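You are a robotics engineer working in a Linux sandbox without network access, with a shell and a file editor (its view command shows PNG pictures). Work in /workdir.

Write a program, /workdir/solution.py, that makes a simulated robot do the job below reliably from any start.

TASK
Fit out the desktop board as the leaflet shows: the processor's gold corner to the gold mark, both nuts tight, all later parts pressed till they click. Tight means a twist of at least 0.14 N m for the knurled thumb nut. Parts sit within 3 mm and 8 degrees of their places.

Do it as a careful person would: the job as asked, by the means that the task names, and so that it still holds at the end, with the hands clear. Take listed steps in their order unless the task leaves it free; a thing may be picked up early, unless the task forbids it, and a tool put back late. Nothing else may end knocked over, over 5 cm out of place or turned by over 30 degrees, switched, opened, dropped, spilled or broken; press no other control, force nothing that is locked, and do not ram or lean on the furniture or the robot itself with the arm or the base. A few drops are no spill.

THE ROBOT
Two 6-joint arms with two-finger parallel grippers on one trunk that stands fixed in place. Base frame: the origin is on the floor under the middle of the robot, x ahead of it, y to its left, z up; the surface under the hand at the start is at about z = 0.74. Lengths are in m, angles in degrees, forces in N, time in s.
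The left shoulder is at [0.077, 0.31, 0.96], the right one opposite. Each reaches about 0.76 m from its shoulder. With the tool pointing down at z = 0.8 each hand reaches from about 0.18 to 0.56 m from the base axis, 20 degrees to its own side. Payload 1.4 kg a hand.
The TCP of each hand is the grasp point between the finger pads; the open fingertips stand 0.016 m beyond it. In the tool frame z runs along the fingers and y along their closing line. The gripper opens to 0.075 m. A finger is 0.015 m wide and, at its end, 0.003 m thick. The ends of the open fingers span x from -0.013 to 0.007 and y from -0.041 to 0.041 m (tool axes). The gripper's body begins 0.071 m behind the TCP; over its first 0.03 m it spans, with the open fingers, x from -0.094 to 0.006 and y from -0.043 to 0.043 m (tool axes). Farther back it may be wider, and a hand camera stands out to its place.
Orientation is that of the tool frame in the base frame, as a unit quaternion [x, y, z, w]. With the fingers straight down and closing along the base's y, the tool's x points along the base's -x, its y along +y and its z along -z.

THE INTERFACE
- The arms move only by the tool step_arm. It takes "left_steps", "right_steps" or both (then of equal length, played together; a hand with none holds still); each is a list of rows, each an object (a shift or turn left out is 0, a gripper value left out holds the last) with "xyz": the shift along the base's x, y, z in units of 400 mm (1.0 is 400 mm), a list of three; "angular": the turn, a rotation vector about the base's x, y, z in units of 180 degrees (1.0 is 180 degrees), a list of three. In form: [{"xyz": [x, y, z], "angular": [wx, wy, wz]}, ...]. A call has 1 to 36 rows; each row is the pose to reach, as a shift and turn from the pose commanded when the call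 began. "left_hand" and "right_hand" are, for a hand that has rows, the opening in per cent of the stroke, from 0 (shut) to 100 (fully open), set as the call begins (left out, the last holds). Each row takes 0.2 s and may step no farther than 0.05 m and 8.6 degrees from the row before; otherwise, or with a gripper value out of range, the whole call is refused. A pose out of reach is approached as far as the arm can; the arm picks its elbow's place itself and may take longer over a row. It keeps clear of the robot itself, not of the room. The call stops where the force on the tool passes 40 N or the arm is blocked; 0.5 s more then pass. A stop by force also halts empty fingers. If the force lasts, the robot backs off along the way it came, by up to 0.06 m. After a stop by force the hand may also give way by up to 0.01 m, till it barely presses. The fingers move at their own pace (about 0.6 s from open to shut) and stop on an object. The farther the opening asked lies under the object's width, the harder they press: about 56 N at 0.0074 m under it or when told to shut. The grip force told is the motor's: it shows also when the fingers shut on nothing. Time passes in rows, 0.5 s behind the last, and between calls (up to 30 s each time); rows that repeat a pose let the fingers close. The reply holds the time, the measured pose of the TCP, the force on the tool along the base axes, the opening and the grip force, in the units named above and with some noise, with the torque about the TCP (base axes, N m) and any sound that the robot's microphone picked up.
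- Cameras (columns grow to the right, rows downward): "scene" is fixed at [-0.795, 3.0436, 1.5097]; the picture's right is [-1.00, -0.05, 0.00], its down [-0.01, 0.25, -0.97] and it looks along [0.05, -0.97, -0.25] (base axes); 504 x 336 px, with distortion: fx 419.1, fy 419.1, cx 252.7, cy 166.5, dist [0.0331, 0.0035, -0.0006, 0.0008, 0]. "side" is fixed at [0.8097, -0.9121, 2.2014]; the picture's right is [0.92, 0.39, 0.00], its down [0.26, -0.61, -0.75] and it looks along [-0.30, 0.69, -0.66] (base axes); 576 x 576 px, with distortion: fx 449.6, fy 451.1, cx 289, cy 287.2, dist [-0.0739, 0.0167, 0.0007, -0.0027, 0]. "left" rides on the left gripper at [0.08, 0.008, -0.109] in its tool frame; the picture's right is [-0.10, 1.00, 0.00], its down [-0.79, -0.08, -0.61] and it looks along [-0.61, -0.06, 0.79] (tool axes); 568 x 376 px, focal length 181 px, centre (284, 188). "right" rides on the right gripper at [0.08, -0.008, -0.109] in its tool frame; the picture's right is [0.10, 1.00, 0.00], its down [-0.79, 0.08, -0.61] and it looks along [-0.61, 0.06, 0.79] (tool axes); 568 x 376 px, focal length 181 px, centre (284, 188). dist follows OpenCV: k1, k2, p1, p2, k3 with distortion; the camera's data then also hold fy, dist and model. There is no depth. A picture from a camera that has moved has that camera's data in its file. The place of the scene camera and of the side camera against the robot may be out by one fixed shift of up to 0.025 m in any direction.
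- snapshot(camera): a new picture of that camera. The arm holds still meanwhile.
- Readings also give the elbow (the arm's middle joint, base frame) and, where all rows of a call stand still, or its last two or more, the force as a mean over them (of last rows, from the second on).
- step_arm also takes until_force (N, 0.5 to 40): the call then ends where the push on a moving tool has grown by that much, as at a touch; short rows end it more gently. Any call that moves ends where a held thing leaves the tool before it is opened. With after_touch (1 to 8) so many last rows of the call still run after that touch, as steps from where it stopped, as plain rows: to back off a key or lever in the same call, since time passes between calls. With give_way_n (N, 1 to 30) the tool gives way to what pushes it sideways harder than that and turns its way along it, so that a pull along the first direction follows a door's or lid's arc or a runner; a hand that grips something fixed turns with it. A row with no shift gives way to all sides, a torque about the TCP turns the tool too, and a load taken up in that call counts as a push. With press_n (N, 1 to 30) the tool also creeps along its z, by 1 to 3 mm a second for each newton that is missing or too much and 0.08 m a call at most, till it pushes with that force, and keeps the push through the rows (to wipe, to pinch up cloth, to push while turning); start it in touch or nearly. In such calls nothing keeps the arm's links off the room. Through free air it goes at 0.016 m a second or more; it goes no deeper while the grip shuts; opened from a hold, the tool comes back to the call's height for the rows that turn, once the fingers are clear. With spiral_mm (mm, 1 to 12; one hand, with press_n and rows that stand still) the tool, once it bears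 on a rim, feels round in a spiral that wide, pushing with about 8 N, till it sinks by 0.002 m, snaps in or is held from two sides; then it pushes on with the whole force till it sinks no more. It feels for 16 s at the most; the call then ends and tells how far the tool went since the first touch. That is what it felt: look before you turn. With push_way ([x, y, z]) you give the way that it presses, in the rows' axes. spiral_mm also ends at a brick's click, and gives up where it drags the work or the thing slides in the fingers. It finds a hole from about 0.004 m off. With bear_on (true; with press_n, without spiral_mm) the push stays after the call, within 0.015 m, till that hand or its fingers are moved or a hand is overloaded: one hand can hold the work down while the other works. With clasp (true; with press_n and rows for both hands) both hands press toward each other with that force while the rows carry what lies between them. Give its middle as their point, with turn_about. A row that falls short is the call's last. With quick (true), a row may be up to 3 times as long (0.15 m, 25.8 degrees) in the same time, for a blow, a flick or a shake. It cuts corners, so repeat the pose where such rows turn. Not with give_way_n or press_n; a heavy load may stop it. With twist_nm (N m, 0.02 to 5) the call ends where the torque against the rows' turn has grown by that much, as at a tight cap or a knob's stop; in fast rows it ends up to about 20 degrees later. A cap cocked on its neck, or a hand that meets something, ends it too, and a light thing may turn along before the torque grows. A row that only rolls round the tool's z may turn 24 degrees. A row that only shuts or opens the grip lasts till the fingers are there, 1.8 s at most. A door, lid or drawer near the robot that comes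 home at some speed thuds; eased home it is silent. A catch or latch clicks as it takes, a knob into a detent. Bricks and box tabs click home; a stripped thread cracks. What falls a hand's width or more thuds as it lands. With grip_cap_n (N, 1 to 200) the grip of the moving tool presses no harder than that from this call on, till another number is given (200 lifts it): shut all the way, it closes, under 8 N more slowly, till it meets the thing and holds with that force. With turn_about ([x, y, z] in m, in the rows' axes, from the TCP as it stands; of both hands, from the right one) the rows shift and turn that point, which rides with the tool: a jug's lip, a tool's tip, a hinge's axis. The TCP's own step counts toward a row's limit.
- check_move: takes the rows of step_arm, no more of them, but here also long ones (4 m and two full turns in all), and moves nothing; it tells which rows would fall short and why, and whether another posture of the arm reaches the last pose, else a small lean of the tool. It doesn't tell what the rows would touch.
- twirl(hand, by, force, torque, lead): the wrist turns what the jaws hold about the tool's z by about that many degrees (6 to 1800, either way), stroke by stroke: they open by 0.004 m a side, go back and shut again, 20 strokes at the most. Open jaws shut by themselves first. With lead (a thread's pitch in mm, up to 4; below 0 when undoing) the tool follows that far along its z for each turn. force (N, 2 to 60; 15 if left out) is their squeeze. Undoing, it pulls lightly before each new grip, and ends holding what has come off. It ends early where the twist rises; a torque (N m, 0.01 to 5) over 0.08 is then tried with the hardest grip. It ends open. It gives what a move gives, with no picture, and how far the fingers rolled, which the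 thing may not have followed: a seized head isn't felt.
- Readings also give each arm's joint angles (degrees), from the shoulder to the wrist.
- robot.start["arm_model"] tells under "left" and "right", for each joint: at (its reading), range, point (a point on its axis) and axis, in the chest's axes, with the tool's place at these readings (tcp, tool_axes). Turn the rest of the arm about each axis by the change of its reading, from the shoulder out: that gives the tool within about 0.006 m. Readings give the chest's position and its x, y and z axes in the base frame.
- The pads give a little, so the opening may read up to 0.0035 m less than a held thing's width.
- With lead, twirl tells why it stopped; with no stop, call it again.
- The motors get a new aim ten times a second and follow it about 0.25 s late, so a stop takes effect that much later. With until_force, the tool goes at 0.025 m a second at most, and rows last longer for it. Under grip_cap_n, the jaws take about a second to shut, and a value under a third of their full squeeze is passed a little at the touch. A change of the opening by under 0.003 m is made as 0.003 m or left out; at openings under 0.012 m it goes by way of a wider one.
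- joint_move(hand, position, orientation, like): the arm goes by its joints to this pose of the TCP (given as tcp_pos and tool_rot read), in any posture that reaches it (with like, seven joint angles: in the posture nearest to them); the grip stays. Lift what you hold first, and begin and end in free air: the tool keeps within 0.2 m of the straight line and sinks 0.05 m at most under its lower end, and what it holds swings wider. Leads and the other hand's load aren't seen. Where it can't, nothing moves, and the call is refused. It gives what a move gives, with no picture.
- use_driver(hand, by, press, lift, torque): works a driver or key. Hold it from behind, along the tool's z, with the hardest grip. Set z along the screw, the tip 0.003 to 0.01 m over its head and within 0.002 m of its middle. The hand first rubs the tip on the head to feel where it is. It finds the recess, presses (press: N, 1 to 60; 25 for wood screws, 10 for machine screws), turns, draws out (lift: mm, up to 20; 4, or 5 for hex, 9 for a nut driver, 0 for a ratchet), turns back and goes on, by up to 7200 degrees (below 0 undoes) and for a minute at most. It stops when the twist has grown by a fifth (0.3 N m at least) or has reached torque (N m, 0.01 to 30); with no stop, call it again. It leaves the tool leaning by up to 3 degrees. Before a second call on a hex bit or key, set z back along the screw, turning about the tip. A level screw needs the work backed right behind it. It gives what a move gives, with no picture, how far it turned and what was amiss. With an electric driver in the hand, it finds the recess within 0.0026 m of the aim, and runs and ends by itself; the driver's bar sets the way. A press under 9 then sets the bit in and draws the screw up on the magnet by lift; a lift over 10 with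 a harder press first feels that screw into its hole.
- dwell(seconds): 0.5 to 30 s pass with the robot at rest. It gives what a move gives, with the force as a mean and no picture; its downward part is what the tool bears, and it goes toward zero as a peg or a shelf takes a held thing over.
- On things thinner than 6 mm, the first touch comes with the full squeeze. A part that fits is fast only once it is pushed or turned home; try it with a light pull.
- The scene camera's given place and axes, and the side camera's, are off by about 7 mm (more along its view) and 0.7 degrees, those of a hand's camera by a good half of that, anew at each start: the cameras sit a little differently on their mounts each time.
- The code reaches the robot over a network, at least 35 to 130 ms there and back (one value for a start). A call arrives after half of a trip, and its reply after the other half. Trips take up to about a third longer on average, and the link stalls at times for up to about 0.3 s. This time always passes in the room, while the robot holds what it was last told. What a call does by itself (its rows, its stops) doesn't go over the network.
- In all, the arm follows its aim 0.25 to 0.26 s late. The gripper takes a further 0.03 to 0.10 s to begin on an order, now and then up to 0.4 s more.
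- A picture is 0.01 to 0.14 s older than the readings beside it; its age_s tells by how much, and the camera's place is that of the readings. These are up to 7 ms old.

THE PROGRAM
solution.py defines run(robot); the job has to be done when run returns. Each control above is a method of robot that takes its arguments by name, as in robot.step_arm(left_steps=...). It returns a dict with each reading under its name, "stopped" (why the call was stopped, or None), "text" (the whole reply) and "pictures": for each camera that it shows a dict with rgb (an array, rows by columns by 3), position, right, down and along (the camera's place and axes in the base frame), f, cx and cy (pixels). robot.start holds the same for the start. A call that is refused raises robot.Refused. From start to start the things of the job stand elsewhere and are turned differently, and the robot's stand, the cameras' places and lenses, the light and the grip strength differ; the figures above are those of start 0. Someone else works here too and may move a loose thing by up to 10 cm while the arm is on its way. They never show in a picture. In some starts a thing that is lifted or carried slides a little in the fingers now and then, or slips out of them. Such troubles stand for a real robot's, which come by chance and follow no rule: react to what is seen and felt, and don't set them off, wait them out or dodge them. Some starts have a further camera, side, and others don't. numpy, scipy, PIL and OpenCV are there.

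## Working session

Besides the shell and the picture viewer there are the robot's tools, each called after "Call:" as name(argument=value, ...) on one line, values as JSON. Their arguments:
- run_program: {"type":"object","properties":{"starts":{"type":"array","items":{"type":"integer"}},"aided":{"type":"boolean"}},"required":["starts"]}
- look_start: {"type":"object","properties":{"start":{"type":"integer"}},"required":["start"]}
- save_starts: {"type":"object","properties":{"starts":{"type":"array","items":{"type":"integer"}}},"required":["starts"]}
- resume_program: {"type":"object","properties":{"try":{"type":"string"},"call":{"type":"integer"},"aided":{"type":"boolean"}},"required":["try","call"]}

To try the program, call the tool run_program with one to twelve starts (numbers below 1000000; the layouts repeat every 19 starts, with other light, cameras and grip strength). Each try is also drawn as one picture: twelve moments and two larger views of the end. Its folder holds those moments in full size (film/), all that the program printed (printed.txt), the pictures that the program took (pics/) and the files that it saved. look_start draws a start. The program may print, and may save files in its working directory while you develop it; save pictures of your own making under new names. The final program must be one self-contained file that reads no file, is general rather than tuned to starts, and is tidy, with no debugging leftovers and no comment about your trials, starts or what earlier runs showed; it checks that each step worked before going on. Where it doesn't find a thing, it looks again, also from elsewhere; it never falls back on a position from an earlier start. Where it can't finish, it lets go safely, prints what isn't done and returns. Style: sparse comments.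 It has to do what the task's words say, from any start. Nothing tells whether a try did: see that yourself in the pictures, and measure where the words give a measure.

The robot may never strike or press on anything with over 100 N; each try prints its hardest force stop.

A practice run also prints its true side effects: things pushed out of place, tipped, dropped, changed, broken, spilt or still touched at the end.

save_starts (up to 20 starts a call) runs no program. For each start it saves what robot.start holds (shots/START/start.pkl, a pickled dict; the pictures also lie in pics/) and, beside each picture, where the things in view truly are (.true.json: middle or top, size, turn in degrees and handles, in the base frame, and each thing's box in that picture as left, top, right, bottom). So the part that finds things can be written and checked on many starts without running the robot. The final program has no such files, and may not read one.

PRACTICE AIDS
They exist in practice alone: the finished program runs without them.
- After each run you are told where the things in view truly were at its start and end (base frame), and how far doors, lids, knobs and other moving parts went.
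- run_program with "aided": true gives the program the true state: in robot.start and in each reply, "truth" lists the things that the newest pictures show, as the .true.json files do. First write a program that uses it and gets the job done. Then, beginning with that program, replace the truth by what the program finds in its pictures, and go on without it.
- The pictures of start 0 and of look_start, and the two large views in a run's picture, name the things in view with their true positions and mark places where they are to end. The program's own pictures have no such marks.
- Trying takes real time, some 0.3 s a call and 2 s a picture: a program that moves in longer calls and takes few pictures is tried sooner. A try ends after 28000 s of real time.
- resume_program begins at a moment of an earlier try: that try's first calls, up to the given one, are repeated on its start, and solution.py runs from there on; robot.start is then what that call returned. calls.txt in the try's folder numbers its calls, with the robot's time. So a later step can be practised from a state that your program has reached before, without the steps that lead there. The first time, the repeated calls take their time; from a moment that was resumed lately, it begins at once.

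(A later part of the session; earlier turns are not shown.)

```bash
cd /workdir && cat src/i_kinds.py src/j_scene.py
```

```text
# ---------------------------------------------------------------- the leaflet

RESTS = {'up': np.eye(3), 'front': ry(-np.pi / 2), 'back': ry(np.pi / 2), 'left': rx(-np.pi / 2), 'right': rx(np.pi / 2),
         'down': rx(np.pi)}


HOMES = {'memory stick': (0, (-75.5, 33.8, 6), (-75.5, 80.3, 6)), 'video card': (0, (144.5, -6.5, 6)), 'clock cell': (0, (78.4, -81.8, 5)),
         'processor': (1, (-36, 67, 12.7)), 'socket frame': (1, (-29, -60, 12.7)), 'stick drive': (1, (43, 51.5, 12.7)),
         'drive heat sink': (1, (47, -59, 12.7))}


DIAGONALS = [(1, 2, angle) for angle in (-35, -25, 25, 35)]
LEANS, JUST_INSIDE = (-26, -18, -10, 0, 10, 18, 26), 0.0034


class Kind:
    """A kind of part. turns: how often it fits in a full turn. entry: its height over the seat at the first touch.

    Its rests are named after the side that lies below, the usual ones before the bar. body: its shape for grasps.
    skews: slanted grasps that hold it. plain: its look without fine ribs. tab: which of its solids can be pinched alone.
    leans: the angles at which it may be let go just inside its seat, for a press to bring it home.
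    cants: leans that a slot allows. shown: what can be seen of it in its foam. A broad part lies flat in its seat."""

    def __init__(self, name, solids, seats, turns, entry, rests, body=None, skews=(), plain=None, tab=None, leans=(), shown=None):
        self.name, self.model, self.turns, self.entry = name, Model(solids), turns, entry * MM
        self.seats = [pose(p=np.array(seat) * MM) for seat in seats]
        self.skin, self.radius = Skin(self.model), norm(self.model.high - self.model.middle)
        self.rests = {name: RESTS[name] for name in rests.replace('|', '').split()}
        self.clicks = name not in ('processor', 'socket frame', 'cooler', 'thumb nut')
        self.stop = 0.005 if name == 'thumb nut' else 0
        sole = np.ptp(self.model.corners[self.model.corners[:, 2] < self.model.low[2] + MM], axis=0)[:2]
        self.broad, self.foot = sole.min() > 0.0138, sole.max() / 2 * bool(turns)
        self.at_home = Kind(name, shown, seats, turns, entry, rests) if shown else self
        self.usual = rests.split('|')[0].split()
        stands = sole.min() > 0.0115
        self.steady = ['up'] * int(stands) + [rest for rest in self.usual if rest != 'up'] or list(self.rests)[1:]
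        self.body, self.skews = body or [solid for solid in solids if solid.hard], skews
        self.plain, self.tab = Model(plain) if plain else self.model, tab and solids[tab]
        self.twins = pose(rz(np.arange(turns or 24) * 2 * np.pi / (turns or 24)))
        tipped = [pose(ry(a), (-0.0017 * np.sin(a), 0, self.model.high[0] * abs(np.sin(a)) + self.entry - JUST_INSIDE)) @ self.twins
                  for a in np.radians(leans)]
        self.seatings = np.vstack([self.twins] + tipped)
        self.cants = np.vstack([pose(ry(a * DEG)) @ self.twins for a in (-6, -3, 3, 6)])[:99 * bool(skews)]
        self.hull = np.vstack([solid.corners for solid in self.body] + [self.skin.points[::4]])

    def apart(self, A, B):
        """The distance and the angle between two poses, as far as they can be told apart."""
        turned = A[:3, :3].T @ B[:3, :3]
        cosine = (np.einsum('nij,ij->n', self.twins[:, :3, :3], turned).max() - 1) / 2 if self.turns else turned[2, 2]
        return norm(apply(A, self.model.middle) - apply(B, self.model.middle)), np.arccos(np.clip(cosine, -1, 1))

    def lies_as_usual(self, T):
        return any(RESTS[rest][2] @ T[2, :3] > 0.9 for rest in self.usual)

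    def lying(self, rest, yaw, at, tilt=np.eye(3)):
        """Poses on a rest, with the part's middle over the given points and its lowest corner on their level."""
        R = tilt @ RESTS[rest]
        drop = ((self.model.corners - self.model.middle) @ R[2]).min()
        R = rz(yaw) @ R
        return pose(R, at - drop * Z - R @ self.model.middle)


def leaflet():
    return [
        [Kind('processor', processor(), [(*SOCKET, 3)], 1, 2.7, 'up |', [box(40, 40, (0, 7), SILVER)])],
        [Kind('socket frame', socket_frame(), [(*SOCKET, 0)], 2, 5.7, 'up |', [box(74, 58, (0, 8), RED)])],
        [Kind('cooler', cooler(), [(*SOCKET, 10)], 2, 17.5, 'up | front')],
        [Kind('thumb nut', nut(), [(*at, 17) for at in STUDS], 0, 14.5, 'up | front down')],
        [Kind('fan', fan(), [(*SOCKET, 40)], 4, 3.5, 'up | down')],
        [Kind('square heat sink', square_sink(), [(62, 38, 1.5)], 4, 2.5, 'up | front down', [box(36, 36, (0, 15), GOLD)]),
         Kind('long heat sink', long_sink(), [(-109, 18, 1), (-109, -48, 1)], 2, 2.5, 'front | up down', [box(14, 56, (0, 24), GREY)],
              plain=long_sink_outline())],
        [Kind('clock cell', cell(), [(18, 50, 1)], 2, 7.5, 'up | front', shown=cell_top()),
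         Kind('stick drive', drive(), [(14, -20, 2)], 1, 7, 'up |', leans=LEANS)],
        [Kind('drive heat sink', drive_sink(), [(14, -20, 5.5)], 2, 3.5, 'up | front', leans=LEANS)],
        [Kind('memory stick', memory(), [(-42, 86, 1.5), (-42, 106, 1.5)], 1, 4.5, 'up | left right')],
        [Kind('security module', security(), [(104, 66, 1.2)], 2, 5, 'front | up left down', None, DIAGONALS),
         Kind('buzzer', buzzer(), [(104, 102, 1)], 0, 3.3, 'front | up down'),
         Kind('start button', start_button(), [(62, 98, 1.2)], 2, 5, 'front | up left down', None, DIAGONALS),
         Kind('wireless module', wireless(), [(58, -14, 1.2)], 2, 5, 'front | up left', None, DIAGONALS)],
        [Kind('network card', network_card(), [(54, -70, 1.2)], 1, 5, 'front | back up', tab=3)],
        [Kind('video card', video_card(), [(108, -50, 1.2)], 1, 5, 'up | front back', tab=2)]]


class Part:
    """One part: its pose, if known. Its state is home, loose, held, astray on the board, or seated."""

    def __init__(self, kind, number):
        self.kind, self.model, homes = kind, kind.model, HOMES.get(kind.name)
        self.home, self.state = homes and (homes[0], homes[1 + number]), 'home' if homes else 'loose'
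        self.T, self.last, self.trust, self.fast, self.spent = None, None, 0, False, 0
        self.seat, self.decoys, self.pressed, self.drags = kind.seats[number], [], [], []
        self.turns, self.presses, self.layings, self.fetches, self.misses = 0, 0, 0, 0, 0

    def lose(self, place):
        self.T, self.last, self.state, self.trust = None, place, 'loose', 0

    @property
    def sight(self):
        return self.kind.at_home if self.state == 'home' else self.kind

    @property
    def middle(self):
        return apply(self.T, self.model.middle)


# ---------------------------------------------------------------- what lies where

DEEP_BLUE = np.array([18., 56, 100])


class Scene:
    def __init__(self, board, kinds, views):
        self.board, self.views = board, list(views)
        self.parts = [Part(kind, k) for kind in kinds for k in range(len(kind.seats))]
        self.yaws = np.arctan2(board[1, 0], board[0, 0]) + np.arange(-16, 16.1, 1) * DEG
        self.pads, self.walls = [], []
        self.find_ground()

    def things(self, but=()):
        return [(p.model, p.T) for p in self.parts if p.T is not None and p.state != 'held' and p not in but]

    def around(self, but=()):
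        return [(BOARD, self.board)] + self.pads + self.things(but)

    def terrain(self, but=()):
        return Terrain(self.around(but) + self.walls)

    def loose(self, but):
        """The room beside the parts that a touch would shift or topple."""
        return Terrain(self.things([p for p in self.parts if p is but or p.state == 'seated']), 0)

    def covered(self, view):
        return view.blocked | outline_mask(view.camera, bodies_of([(BOARD, self.board)] + view.hand + self.walls), 1)

    def backdrop(self, view):
        """The pixels that show the hand, the board or what is beyond the table."""
        if view.backdrop is None:
            sight = rays(view.camera, np.stack(np.indices((HEIGHT, WIDTH), np.float32)[::-1], -1))
            ground = view.camera[:3, 3] + sight * ((TABLE_Z - view.camera[2, 3]) / np.minimum(sight[..., 2:], -1e-6))
            ground = (ground - self.board[:3, 3]) @ self.board[:3, :2]
            within = lambda low, high: ((ground > low) & (ground < high)).all(-1)
            pads = outline_mask(view.camera, bodies_of(self.pads))
            rim = np.ones((5, 5))
            zones = (within(self.mat[0] - 0.008, self.mat[1] + 0.008) & (cv2.erode(pads, rim) == 0), cv2.dilate(pads, rim) > 0,
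                     ~within(self.mat[0] + 0.008, self.mat[1] - 0.008) & (cv2.erode(pads, rim) == 0))
            view.strange = strangeness(view, zones)
            view.backdrop = self.covered(view) | ~within(*self.table)
        return view.backdrop

    def hider(self, but=()):
        bodies, masks = bodies_of(self.things(but)), {}

        def hidden(view):
            if view not in masks:
                masks[view] = self.backdrop(view) | outline_mask(view.camera, bodies, 1)
            return masks[view]
        return hidden

    def grounds(self, views):
        """A chart of some views, with how much the mat, a pad and the bare table show at each place of it."""
        chart = Chart(views, TABLE_Z + 0.003, self.covered)
        seen = [tones(v.crop((0, 0, WIDTH, HEIGHT))) for v in views]
        mat, pink = [chart.blend([np.float32(likeness(s, colour * 0.9, 0.35, 0.2) > -4) for s in seen]) for colour in GROUNDS[:2]]
        return chart, mat, pink, [np.clip((-s[..., 2] - 0.135) / 0.06, -1, 1) for s in seen]

    def find_pad(self, k, views, grounds):
        """Finds the rack on the left or the pad on the right, and with it the parts that come on it."""
        (chart, mat, pink, wood), model = grounds, (RACK, PAD)[k]
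        local = (chart.points - self.board[:3, 3]) @ self.board[:3, :2]
        inside = ((local > self.mat[0] - 0.012) & (local < self.mat[1] + 0.012)).all(-1) & ((local[..., 1] < 0) == k)
        votes = np.where(inside, pink, 0) - mat - np.maximum(chart.blend(wood), 0)
        guesses = [best_place(chart, votes, self.yaws, [(*np.c_[model.low, model.high][:2], 1)])] + [T for _, T in self.pads[k:k + 1]]
        covariance = spread(np.array([4, 4, 0.05]), np.array([0.05, 0.05, 1.5]))
        clear = clearest(views, guesses[-1][:3, 3], 0.1, self.covered, 3)
        T = max((Fit(model, T, covariance, clear, lambda v: v.hand, (2, 1, 1)) for T in guesses), key=lambda f: f.share * f.count).T
        self.pads[k:k + 1] = [(model, T)]
        self.floor = Terrain([(BOARD, self.board)] + self.pads)
        for part in self.parts:
            if part.state == 'home' and part.home[0] == k:
                part.T = T @ pose(p=np.array(part.home[1]) * MM)

    def find_ground(self):
        """Finds the mat, the two pads on it and the leaflet behind."""
        chart, mat, _, wood = grounds = self.grounds(self.views)
        local = (chart.points - self.board[:3, 3]) @ self.board[:3, :2]
        on_mat = morph(mat > 0.6, cv2.MORPH_OPEN, 0.008) & (abs(local) < (0.3, 0.5)).all(-1)
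        low, high = self.mat = np.percentile(local[on_mat], (0.3, 99.7), axis=0)
        for k in (0, 1):
            self.find_pad(k, self.views, grounds)
        bodies = bodies_of(self.things())
        votes = np.maximum(chart.blend(wood, [outline_mask(v.camera, bodies, 3) for v in self.views]), 2 * mat - 1)
        votes *= (local[..., 0] > 0.125) & (abs(local[..., 1]) < 0.36)
        edge = [((-0.012, 0.05), (-0.235, 0.235), 1), ((0, 0.05), (-0.21, 0.21), -1)]
        self.walls.append((LEAFLET, best_place(chart, votes, self.yaws, edge)))
        self.table = low - (0.03, 0.03), high + (0.16, 0.012)
        self.on_table = ((local > self.table[0]) & (local < self.table[1])).all(-1)

    def level(self, places):
        return self.floor.height(places)

    def settle(self, kind, T, ceiling=np.inf):
        """Lets a part sink and tip till it rests on what lies under it. What is higher than a ceiling counts as beside it."""
        for _ in range(2):
            points, middle = apply(T, kind.hull), apply(T, kind.model.middle)
            slopes = np.c_[np.ones(len(points)), (points - middle)[:, 1::-1] * (1, -1)]
            floor = np.where(self.level(points) < ceiling, self.level(points), TABLE_Z)
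            step = linprog((1, 0, 0), -slopes, points[:, 2] - floor, bounds=[(None, None)] + [(-0.2, 0.2)] * 2).x
            T = pose(rotmat([*step[1:], 0]), middle + step[0] * Z) @ shifted(T, -middle)
        return T

    def search(self, kind, views, place, reach, hidden, most=1, ceiling=TABLE_Z + 0.005):
        """The likeliest poses of a part within reach of a place, each with its score and the share of it that agrees."""
        views = clearest(views, place, kind.radius, hidden, 3)
        match = Match(kind.skin, views, place, 1.5 * kind.radius + reach, hidden)
        step = max(0.004, kind.radius / 5)
        offsets = np.arange(-int(reach / step), int(reach / step) + 1) * step
        at = place + np.array(list(itertools.product(offsets, offsets, [0])))
        at[:, 2] = np.minimum(self.level(at), ceiling)
        starts, odds, found = [], [], []
        for rest in kind.rests:
            turns = kind.turns if rest in ('up', 'down') else 1
            yaws = np.arange(0, 2 * np.pi / turns - 0.01, np.pi / 8) if turns else np.zeros(1)
            poses = kind.lying(rest, yaws[:, None], at)
            score = match.rate(poses.reshape(-1, 4, 4))[0].reshape(len(yaws), -1)
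            best = np.argsort(-score.max(1))[:4 + 2 * most]
            starts.append(poses[best, score.argmax(1)[best]])
            odds += [1 if rest in kind.usual else 0.8] * len(best)
        poses, scores = match.climb(np.vstack(starts), step / 2, np.pi / 16)
        for k in np.argsort(-scores * odds):
            if len(found) < most and all(kind.apart(poses[k], f[0])[1] > 25 * DEG for f in found):
                (score,), (area,) = match.rate(poses[[k]])
                (wider,), (wide_area,) = match.rate(poses[[k]], 1.35)
                score = (score - max(0, wider - score + 0.2 * (wide_area - area))) * odds[k]
                found.append((poses[k], score, score / (area + 0.05 * kind.radius ** 2)))
        return found

    def blobs(self, views, hidden, level=TABLE_Z + 0.01):
        """The places on the table that show something unknown, each with its size, and how well each place is seen."""
        chart = Chart(views, level, hidden)
        strange = chart.blend([v.strange for v in views]) * self.on_table
        return peaks(blur(strange, 1) > 0.45, chart, 0.0022, 0.009), chart

    def against(self, view, things):
        """A copy of a view in which some things count as the ground."""
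        self.backdrop(view)
        view, frame = copy.copy(view), (0, 0, WIDTH, HEIGHT)
        colours, face, _, _ = render(things, view.camera, frame, 1)
        palette, shades = np.unique(colours, axis=0, return_inverse=True)
        seen, view.strange = tones(blur(view.crop(frame), 0.6)), np.where(face > 0, np.float32(1), view.strange)
        for k, colour in enumerate(palette):
            zone = cv2.dilate(np.uint8((shades.ravel()[face] == k) & (face > 0)), np.ones((5, 5))) > 0
            alike = np.max([likeness(seen[zone], shade, light, 0.15, 0.1) for shade, light in (
                (0.8 * colour, 0.6), (DEEP_BLUE, 0.5), (0.6 * colour + 45, 0.25))], 0)
            view.strange[zone] = np.minimum(view.strange[zone], np.maximum(-alike / 3 - 0.5, 0))
        view.backdrop = view.blocked | outline_mask(view.camera, bodies_of(view.hand), 1)
        return view

    def fallen(self, part, views, least):
        """The likeliest poses of a part that has fallen on the board, each with the share of it that agrees."""
        kind, hidden, found = part.kind, lambda view: view.backdrop, []
        things = [(BOARD, self.board)] + [(p.model, p.T) for p in self.parts if p.state == 'seated']
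        views, self.floor = [self.against(view, things) for view in views], Terrain(things + self.pads)
        blobs = [place for place, _ in self.blobs(views, hidden, self.board[2, 3] + 0.008)[0] if self.level(place) > TABLE_Z + 0.012]
        for place in [place for place in blobs if all(norm((place - decoy)[:2]) > 0.012 for decoy in part.decoys)][:4]:
            found += self.search(kind, views, place, 0.008 + 0.4 * kind.radius, hidden, 3, self.board[2, 3] + 0.007)
        return [(self.settle(kind, T), share) for T, _, share in sorted(found, key=lambda f: -f[2])[:4] if share > least]

    def unexplained(self, views):
        """The places on the mat that show something unknown, or that no view shows well."""
        found, chart = self.blobs(views, self.hider())
        local = (chart.points - self.board[:3, 3]) @ self.board[:3, :2]
        free = self.terrain().height(chart.points) < TABLE_Z + 0.012
        unseen = (chart.seen < 0.08) & free & ((local > self.mat[0]) & (local < self.mat[1])).all(-1) & (abs(local) > 0.13).any(-1)
        gaps = peaks(unseen, chart, 0.007, 0.06)
        return [place for place, size in found if size > 0.004][:5] + [place for place, _ in gaps][:4]

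    def review(self, views, but):
        """Checks the loose parts that these views show well, and gives up those that have been moved."""
        moved_parts = []
        for part in self.parts:
            if views and part is not but and part.state == 'loose' and part.T is not None:
                hidden, view = self.hider([part]), views[0]
                if sharpness(view, part.middle) > 0.4 and in_sight(view, apply(part.T, part.kind.hull), hidden(view)).all():
                    if self.search(part.kind, views, part.middle, 0.006, hidden)[0][2] < 0.1:
                        moved_parts.append(part)
        for part in moved_parts:
            note('gone', part.kind.name, part.middle)
            part.lose(part.middle)

    def find_missing(self, views, least=0.15):
        if views and any(part.T is None for part in self.parts):
            self.find([part for part in self.parts if part.T is None], views, least)

    def find(self, parts, views, least=0.15):
        """Looks for parts all over the table. What explains the most is taken first."""
        for part in parts:
            part.T, part.trust = None, 0
        hidden, found = self.hider(), []
        for place, size in self.blobs(views, hidden)[0]:
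            for kind in {p.kind: 0 for p in parts}:
                sizes = np.sort(kind.model.high - kind.model.low)
                if size > 0.12 * sizes[1]:
                    found.append((kind, *self.search(kind, views, place, 0.005 + 0.25 * kind.radius, hidden)[0], None))
        while found:
            best = max(found, key=lambda f: f[2] * max(f[3], 0))
            found = [f for f in found if f is not best]
            kind, T, score, share, judged = best
            place = apply(T, kind.model.middle)
            waiting = [p for p in parts if p.kind is kind and p.T is None and all(norm(place - d) > 0.012 for d in p.decoys)]
            if share < least or not waiting:
                continue
            if judged is hidden:
                waiting[0].T, waiting[0].trust = T, share
                hidden = self.hider()
            elif all(norm(place - p.middle) > 0.4 * (kind.radius + p.kind.radius) or p.state == 'held'
                     for p in self.parts if p.T is not None):
                found.append((kind, *self.search(kind, views, place, 0.004, hidden)[0], hidden))
```

```bash
cd /workdir && cat src/p_seat.py; cat t172.py; cat t174.py
```

```text
# ---------------------------------------------------------------- seating

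SEARCH = MM * np.array([(0, 0, 0)] * 2 + [(r * np.cos(a), r * np.sin(a), 0) for r, a in zip(
    0.6 * np.sqrt(np.arange(2, 24)), np.arange(22) * 137.5 * DEG)])
NUT_OPENING, PITCH, STROKE_STEP, LOOSE_TURNS, MOST_TURNS = 0.032, 0.0008, 6.9 * DEG, 5.9, 12
CELL_OPENING, ROLL_STEP = 0.013, 17 * DEG


class Fitter(Handler):
    """Sets parts into their seats, presses them home and turns the nuts."""

    def line_up(self, hand, entry, terrain, board):
        """Brings the part just over its entry, so that the shoulder alone will lower it in. Tells the board's pose if it could."""
        def miss():
            point = apply(board, entry[:3, 3])
            swing, gap = jacobian(hand.side, hand.q, point)[:3, 1], hand.load[:3, 3] - point
            turn = difference(hand.load, board @ entry)[3:]
            askew = max(abs(turn[2]) * hand.part.kind.foot - 0.0006, 0) + 0.012 * max(norm(turn[:2]) - 2 * DEG, 0)
            note('line up', (gap - swing * gap[2] / swing[2])[:2], gap[2], askew)
            return norm(gap - swing * gap[2] / swing[2]) + max(-gap[2], 0) + max(gap[2] - 0.008, 0) + askew

        for tries in range(10):
            goal = board @ entry @ inv(hand.grasp.G[0])
            if self.cal.reach(hand.side, goal)[1] < -DEG:
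                return None
            q = self.cal.readings(hand.side, goal)
            q[1] += 0.004 / jacobian(hand.side, q, apply(board, entry[:3, 3]))[2, 1]
            hand.run_in(self.cal.tool(hand.side, q), terrain)
            if miss() < 0.0011 + 0.0001 * tries:
                board = self.sight_seat(hand)[0]
                if miss() < 0.0007 + 0.0001 * tries:
                    break
        return board if miss() < 0.005 else None

    def seating(self, hand, terrain, board, near=None):
        """The cost of bringing the held part home in its present grasp, if need be but for a last press, and the best seat."""
        seats = hand.part.seat @ np.vstack([hand.part.kind.seatings, hand.part.kind.cants])
        extra = 0 if near is None else np.where(abs(seats - near).max((1, 2)) < 0.22, 0, np.inf)
        for short in (0, 0.002):
            cost, k = rate_seats(self.cal, hand.side, hand.grasp, shifted(board @ seats, short * Z), terrain, extra)
            if np.isfinite(cost[0]):
                break
        return cost + 1500 * short, seats[k[0]]

    def present(self, hand, entry, terrain):
        """Holds the part over its entry, where both cameras make it out. Tells the board's pose."""
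        self.go(hand, shifted(self.scene.board @ entry, 0.02 * Z) @ inv(hand.grasp.G[0]), terrain)
        places, scores = [], []
        for tries in range(4):
            if tries < 3:
                self.watch(hand, shifted(hand.tool, -0.018 * Z), terrain, places)
            else:
                hand.other.travel(places[np.argmax(scores)], terrain)
            board, fit = self.sight_seat(hand, True)
            places.append(hand.other.tool)
            scores.append(fit.look + fit.share / 2)
            if not self.watching or scores[-1] > 0.72 - 0.05 * tries or tries == 2 and np.argmax(scores) == 2:
                break
        if scores[-1] < 0.5:
            raise Stuck('the %s cannot be made out in the fingers' % hand.part.kind.name)
        return board

    def gone_in(self, hand, seat, depth, terrain, felt=None):
        """Looks whether the held part is inside its seat, or over it with the fingers resting on something: 1 if so, a half if it may be."""
        kind, seen = hand.part.kind, self.sight_seat(hand, False, (0.003, 0.006) if felt is not None else (-0.003, 0.002))[0]
        miss, shift = difference(hand.load, seen @ seat), self.scene.board @ inv(seen)
        height, aside = miss[2] if felt is None else (felt + 2 * miss[2]) / 3, norm(miss[:2])
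        room = terrain.clearance(shift @ hand.tool, opened(FINGER_BALLS, hand.opening))
        note('peck' if felt is not None else 'no click', felt, miss, room, err(hand.part, shift @ hand.load))
        if room < 0.0012 and aside < 0.0012 and height < depth + (0.004 if kind.broad else -0.001):
            return 1
        if felt is None:
            hand.part.presses += 1
            return int(height < depth + min(0.0006 * hand.part.presses - 0.0026, 0.0005) and aside < 0.0025 + 0.002 * kind.broad)
        if kind.tab and miss[2] + aside > 0.0055:
            return 0
        if height < max((depth + kind.stop) / 2 + 0.0005, 0.0036 * kind.clicks) and aside < 0.0025 + kind.clicks * (0.0017 + 0.003 * kind.broad):
            return 1
        return 0.5 * (height < depth - 0.001 and aside < 0.0015)

    def seat(self, hand, seat, terrain, offsets):
        """Tries to set the held part into a seat, which is given in the board's frame. Tells whether it went in and was let go."""
        part, kind = hand.part, hand.part.kind
        first = hand.grasp.G[0].copy()
        board = self.present(hand, shifted(seat, kind.entry * Z), terrain)
        clicks, hand.unsure = hand.clicks, 0
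        for tries, offset in enumerate(offsets):
            distance, angle = kind.apart(hand.grasp.G[0], first)
            if distance > 0.002 or angle > 3 * DEG:
                cost, seat = self.seating(hand, terrain, board, seat)
                if angle > 10 * DEG or np.isinf(cost[0]):
                    break
            level = seat[2, 3] < part.seat[2, 3] + 1e-6
            depth = kind.entry if level else JUST_INSIDE
            firm = level and kind.clicks and norm((apply(inv(hand.grasp.G[0]), ANCHOR))[:2]) < max(0.035, 0.8 * kind.foot)
            board = self.line_up(hand, shifted(seat, depth * Z + offset), terrain, board)
            if board is None or tries and hand.unsure > 2:
                break
            point, clicks = apply(board, seat[:3, 3]), min(clicks, hand.clicks)
            touch = hand.sink(hand.load[2, 3] - point[2] - depth + 0.001, point)
            home = self.cal.readings(hand.side, shifted(self.cal.tool(hand.side, touch), (kind.stop + 0.001 - depth) * Z))
            hand.push(point, (3, touch), (7.5, home))
            inside = hand.clicks > clicks or self.gone_in(hand, seat, depth, terrain, hand.load[2, 3] - point[2] + 0.0026)
            if inside and firm:
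                hand.press((15, 22, 29), point, home, clicks)
            hand.relax(point)
            if inside == 1 and firm and hand.clicks == clicks:
                inside = self.gone_in(hand, seat, depth, terrain)
                if inside and kind.name == 'memory stick':
                    hand.press((35, 41), point, home, clicks)
                    hand.relax(point)
            if inside == 1 or hand.clicks > clicks:
                self.release(hand, shifted(self.scene.board @ part.seat, kind.stop * Z), terrain, 'seated')
                part.fast, part.turns = hand.clicks > clicks, 0
                return True
            hand.glide(shifted(hand.tool, (point[2] + depth + 0.01 - hand.load[2, 3]) * Z))
        hand.glide(shifted(hand.tool, 0.02 * Z))
        if hand.unsure:
            hand.drive(hand.ahead(hand.q + np.outer((0, 0.01, 0.05), SHOULDER) / jacobian(hand.side, hand.q)[2, 1]))
        return False

    def sits(self, part, view):
        """Looks whether a part that was let go sits in its seat, or so that a press can bring it home."""
        scene, kind, views = self.scene, part.kind, [view]
        high, askew = (kind.entry, 8 * DEG) if kind.clicks else (min(kind.entry / 2, 0.003), 3.5 * DEG)
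        while True:
            view, hand = views[-1], self.hands[views[-1].side]
            self.board_in(hand, view)
            board = hand.board
            shift = board @ inv(scene.board)
            T, around = shift @ part.T, [(model, shift @ T) for model, T in scene.around([part])]
            doubts, both = [lying_doubt(part, T, *doubt) for doubt in ((0.7, 1.5, 2, 2), (4, 3, 8, 8))], [view] + self.side_views(hand, board)
            fit = seek(kind, T, *doubts, both, lambda v: v.hand + around)
            miss = fit.T[:3, 3] - T[:3, 3]
            for view in both: note('sits', '%.2f/%.2f/%.1f' % (fit.look, fit.share, fit.seen) + '!' * fit.surprise, difference(fit.T, T), err(part, inv(shift) @ fit.T), view=view, show=[(part.model, fit.T)])
            if fit.sure and norm(miss[:2]) < (0.005 if kind.broad and kind.clicks else 0.002) and miss[2] < high and kind.apart(fit.T, T)[1] < askew:
                return True
            more = self.close_up(part, views) if len(views) < 3 else []
            if not more:
                break
            views += more
        part.T, part.state = inv(shift) @ fit.T if fit.sure else part.T, 'astray'
        return False

    def press_home(self, part):
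        """Presses on a part with the shut fingers till it clicks. Tells the hand that did."""
        terrain, found = self.scene.terrain(), []
        top = part.T[:3, 3].copy()
        top[2] = terrain.height(top, 2)
        yaw, tilt, roll = [g.ravel() * DEG for g in np.meshgrid(np.arange(-30, 31, 15), np.arange(-20, 56, 5), np.arange(-90, 91, 30))]
        for hand in self.hands.values():
            R = pointing(np.arctan2(*(top - shoulder(hand.side))[1::-1]) + yaw, tilt, roll)
            T = pose(R, top - R @ TIP + np.outer(abs(R[:, 2, :2]) @ (0.00625, 0.0027), Z))
            room = np.minimum(*[self.cal.reach(hand.side, shifted(T, rise * Z))[1] for rise in (0, 0.02)])
            free = terrain.clearance(shifted(T, 0.005 * Z), hand_balls(0)[12:])
            cost = np.where((room > DEG) & (free > 0.003), 2 * lack(room, 12 * DEG) + 2 * lack(free, 0.008), np.inf)
            cost += abs(tilt) + 0.3 * abs(roll) + abs(yaw * tilt) + 2 * norm(top - shoulder(hand.side))
            cost += sum(R[:, :, 2] @ way > 0.96 for way in part.pressed)
            found.append((cost.min(), hand, T[cost.argmin()]))
        cost, hand, T = min(found, key=lambda f: f[0])
        if not np.isfinite(cost):
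            raise Stuck('the %s is out of reach for a press' % part.kind.name)
        part.pressed.append(T[:3, 2])
        self.go(hand, shifted(T, 0.02 * Z), terrain, 0)
        self.look(hand)
        T, clicks = hand.board @ inv(self.scene.board) @ T, hand.clicks
        for tries in range(4):
            hand.run_in(shifted(T, 0.004 * Z), terrain)
            if norm(hand.tool[:2, 3] - T[:2, 3]) < 0.0015:
                break
        point = apply(T, TIP)
        home = hand.sink(hand.tool[2, 3] - T[2, 3], point)
        hand.push(point, (5, home))
        hand.press((15, 23, 30, 36, 41), point, home, clicks)
        hand.relax(point)
        hand.glide(shifted(hand.tool, 0.02 * Z))
        part.fast = hand.clicks > clicks
        note('pressed', hand.side, T, part.fast)
        return hand

    def roll(self, part):
        """Turns the round cell in its holder step by step, with a press after each, since it clicks only one way round."""
        terrain, middle, R = self.scene.terrain([part]), part.model.middle, rx(np.arange(4) * ROLL_STEP)
        seats, faces = part.seat @ pose(R, middle - R @ middle), self.grasps(part.kind)[self.grasps(part.kind).width < 0.005]
        cost = [rate_holds(self.cal, side, faces, self.scene.board @ seats, terrain, LETTING_GO) for side in self.hands]
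        cost = np.maximum.accumulate(cost, 1)[:, 1:] + faces.cost - 1.5 * np.arange(3)[:, None]
        if np.isinf(cost.min()):
            return
        side, more, k = np.unravel_index(cost.argmin(), cost.shape)
        hand, stroke = list(self.hands.values())[side], seats[:more + 2] @ inv(faces.G[k])
        note('roll', hand.side, cost.min(), more, self.scene.board @ stroke[0], self.scene.board @ stroke[-1])
        self.go(hand, shifted(self.scene.board @ stroke[0], 0.03 * Z), terrain, CELL_OPENING)
        self.look(hand)
        stroke, point, clicks = hand.board @ stroke, apply(hand.board @ part.seat, middle), hand.clicks
        for _ in range(26 // (more + 1)):
            hand.run_in(shifted(stroke[0], 0.001 * Z), self.scene.terrain(), -Z, 0.018)
            if hand.shut() and hand.opening < 0.0045:
                for T in stroke[1:]:
                    if hand.clicks == clicks:
                        path = hand.line(hand.tool, T, 0.005)
                        hand.drive(hand.ahead(path) + np.array([hand.bearing(4, point, q) - hand.aim_for(q) for q in path[1:]]))
                        note('rolled', difference(hand.tool, T), hand.opening, err(part, part.T))
                        hand.press((29,), point, hand.q, clicks)
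                hand.relax(point)
            hand.grip(CELL_OPENING)
            hand.glide(shifted(hand.tool, 0.022 * Z))
            part.fast = hand.clicks > clicks
            if part.fast:
                break

    def strokes(self, part, home):
        """The hand that can turn a nut the farthest at one go, and its poses in the nut's frame from first to last."""
        terrain, found = self.scene.terrain([part]), []
        for hand, depth, tilt in itertools.product(self.hands.values(), (0.012, 0.009, 0.006), np.arange(-20, 51, 5) * DEG):
            radial = np.arctan2(*(home[:3, 3] - shoulder(hand.side))[1::-1])
            R = pointing(radial + np.arange(22, -23, -1) * STROKE_STEP, tilt)
            T = pose(R, home[:3, 3] + (part.model.high[2] - depth) * Z - R @ ANCHOR)
            room = np.minimum(*[self.cal.reach(hand.side, shifted(T, rise * Z))[1] for rise in (0, 0.03)])
            free = terrain.clearance(T, hand_balls(NUT_OPENING))
            ease = np.minimum(room / (20 * DEG), free / 0.008)
            for count in (7, 11, 15, 19):
                least = np.lib.stride_tricks.sliding_window_view(ease, count).min(1)
                if least.max() > 0.2:
                    worth = np.log(count) - 2 * lack(least.max(), 1) + 60 * depth - 0.4 * abs(tilt)
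                    found.append((worth, hand, inv(home) @ T[least.argmax():][:count]))
        if not found:
            raise Stuck('the nut is out of reach')
        return max(found, key=lambda f: f[0])[1:]

    def screw(self, part, most):
        """Turns a nut stroke by stroke, till it has made so many turns or is tight."""
        home = self.scene.board @ part.seat
        hand, stroke = self.strokes(part, home)
        terrain, stops = self.scene.terrain(), 0
        height = lambda: max(part.kind.stop - PITCH * part.turns, 0)
        note('strokes', hand.side, len(stroke), home @ stroke[0])
        self.go(hand, shifted(home @ stroke[0], (height() + 0.03) * Z), terrain, NUT_OPENING)
        self.look(hand)
        place = pose(home[:3, :3], apply(hand.board, part.seat[:3, 3]))
        hand.run_in(shifted(place @ stroke[0], height() * Z), terrain, -Z, 0.02)
        while True:
            path = [self.cal.readings(hand.side, T) for T in shifted(place @ stroke, height() * Z)]
            gap = hand.tool[:3, 3] - self.cal.tool(hand.side, path[0])[:3, 3]
            if not hand.shut() or hand.opening < 0.012:
                part.state = 'astray'
                break
            start = hand.tool
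            aims = [aim + hand.bearing(3, place[:3, 3], q) - hand.aim_for(q) for aim, q in zip(hand.ahead(path), path[1:])]
            reply = hand.drive(aims, twist_nm=0.2 + 0.08 * stops)
            turned = -difference(hand.tool, start)[5]
            part.turns += turned / (2 * np.pi)
            note('stroke', gap, hand.opening, turned / DEG, reply[hand.side + '_ft_torque'][2] * 100, part.turns)
            stops = stops + 1 if 'torque' in (reply['stopped'] or '') else 0
            part.fast = stops >= (2 if part.turns > LOOSE_TURNS - 0.3 else 4)
            if part.fast or part.turns > most:
                break
            back = path[:max(int(turned / STROKE_STEP), 1)][::-1]
            hand.drive([hand.aim_for(hand.q)] * 3 + hand.ahead([hand.q] + back), opening=NUT_OPENING)
        hand.drive([hand.aim_for(hand.q)] * 3, opening=NUT_OPENING)
        hand.glide(shifted(hand.tool, 0.035 * Z))
        part.T = shifted(home, height() * Z)
        if part.turns > MOST_TURNS:
            part.state = 'astray'
exec(open('tools/dev.py').read())
for run,st in (('051_start170','after_long_heat_sink1'),('049_start151','after_long_heat_sink1'),('049_start134','after_long_heat_sink1'),('049_start138','after_long_heat_sink1')):
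    job=job_of(run,st);part=nth(job,'clock cell',0)
    pl=job.planner(part);print(run,job.scene.board[:3,3]*1e3,[(s,np.isfinite(e).sum(),e.min()) for s,e in pl.ends.items()],len(job.scene.walls))
    for s in SIDE:
        T=pl.seats[:,None]@inv(pl.grasps.G)[None];T=T.reshape(-1,4,4);T=T[T[:,2,2]<0.05]
        room=job.cal.reach(s,T)[1];ok=room>0.5*DEG;print('  ',s,len(T),ok.sum(),room.max()/DEG)
        k=np.argsort(pl.ends[s])[:3]
        for i in k:
            if np.isfinite(pl.ends[s][i]):
                c,j=rate_seats(job.cal,s,pl.grasps[[i]],pl.seats,pl.terrain);Ti=pl.seats[j[0]]@inv(pl.grasps.G[i]);print('    ',fmt(Ti),pl.ends[s][i],pl.grasps.width[i],job.cal.reach(s,Ti)[1]/DEG)
exec(open('tools/dev.py').read())
import time
CASES=(('051_start167','after_memory_stick1',217,17.2),('051_start167','after_memory_stick1',231,19),('051_start163','after_memory_stick1',257,19.2),('051_start163','after_memory_stick1',272,24))
for run,st,n,w in CASES:
    job=job_of(run,st);part=nth(job,'security module',0);S,L,R=logs(run,n,n)
    c,name,v,show=[s for s in S if s[0]==n and s[1]=='in hand'][0];G=inv(v['tool'])@show[0][1];side=v['side']
    if '167' in run: job.scene.parts[-1].T=None
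    pl=job.planner(part);g=Grasps(G[None],np.array([w*MM]),np.zeros(1),np.array([.016]))
    print(run,n,side,'tool in part',fmt(inv(G)),fmt(apply(inv(G),ANCHOR)))
    for rel in (False,True):
        tk,af=pl.takers(OTHER[side],rel)
        if not len(tk): print('  none',rel);continue
        gg=g[np.zeros(len(tk),int)];gap=hands_apart(gg,tk);fac=(gg.G[:,2,:3]*tk.G[:,2,:3]).sum(1)
        k=np.argsort(-gap)[:6];print('  ',rel,len(tk),(gap[k]*1e3).round(1),fac[k].round(2),af[k].round(1),[round(pl.meeting(side,g,tk[[i]])[0],1) for i in k])
    t=time.time();s=pl.best({side:(g,np.zeros(1),np.array([np.inf]))});print('   best',s.cost,'%.1fs'%(time.time()-t))
```

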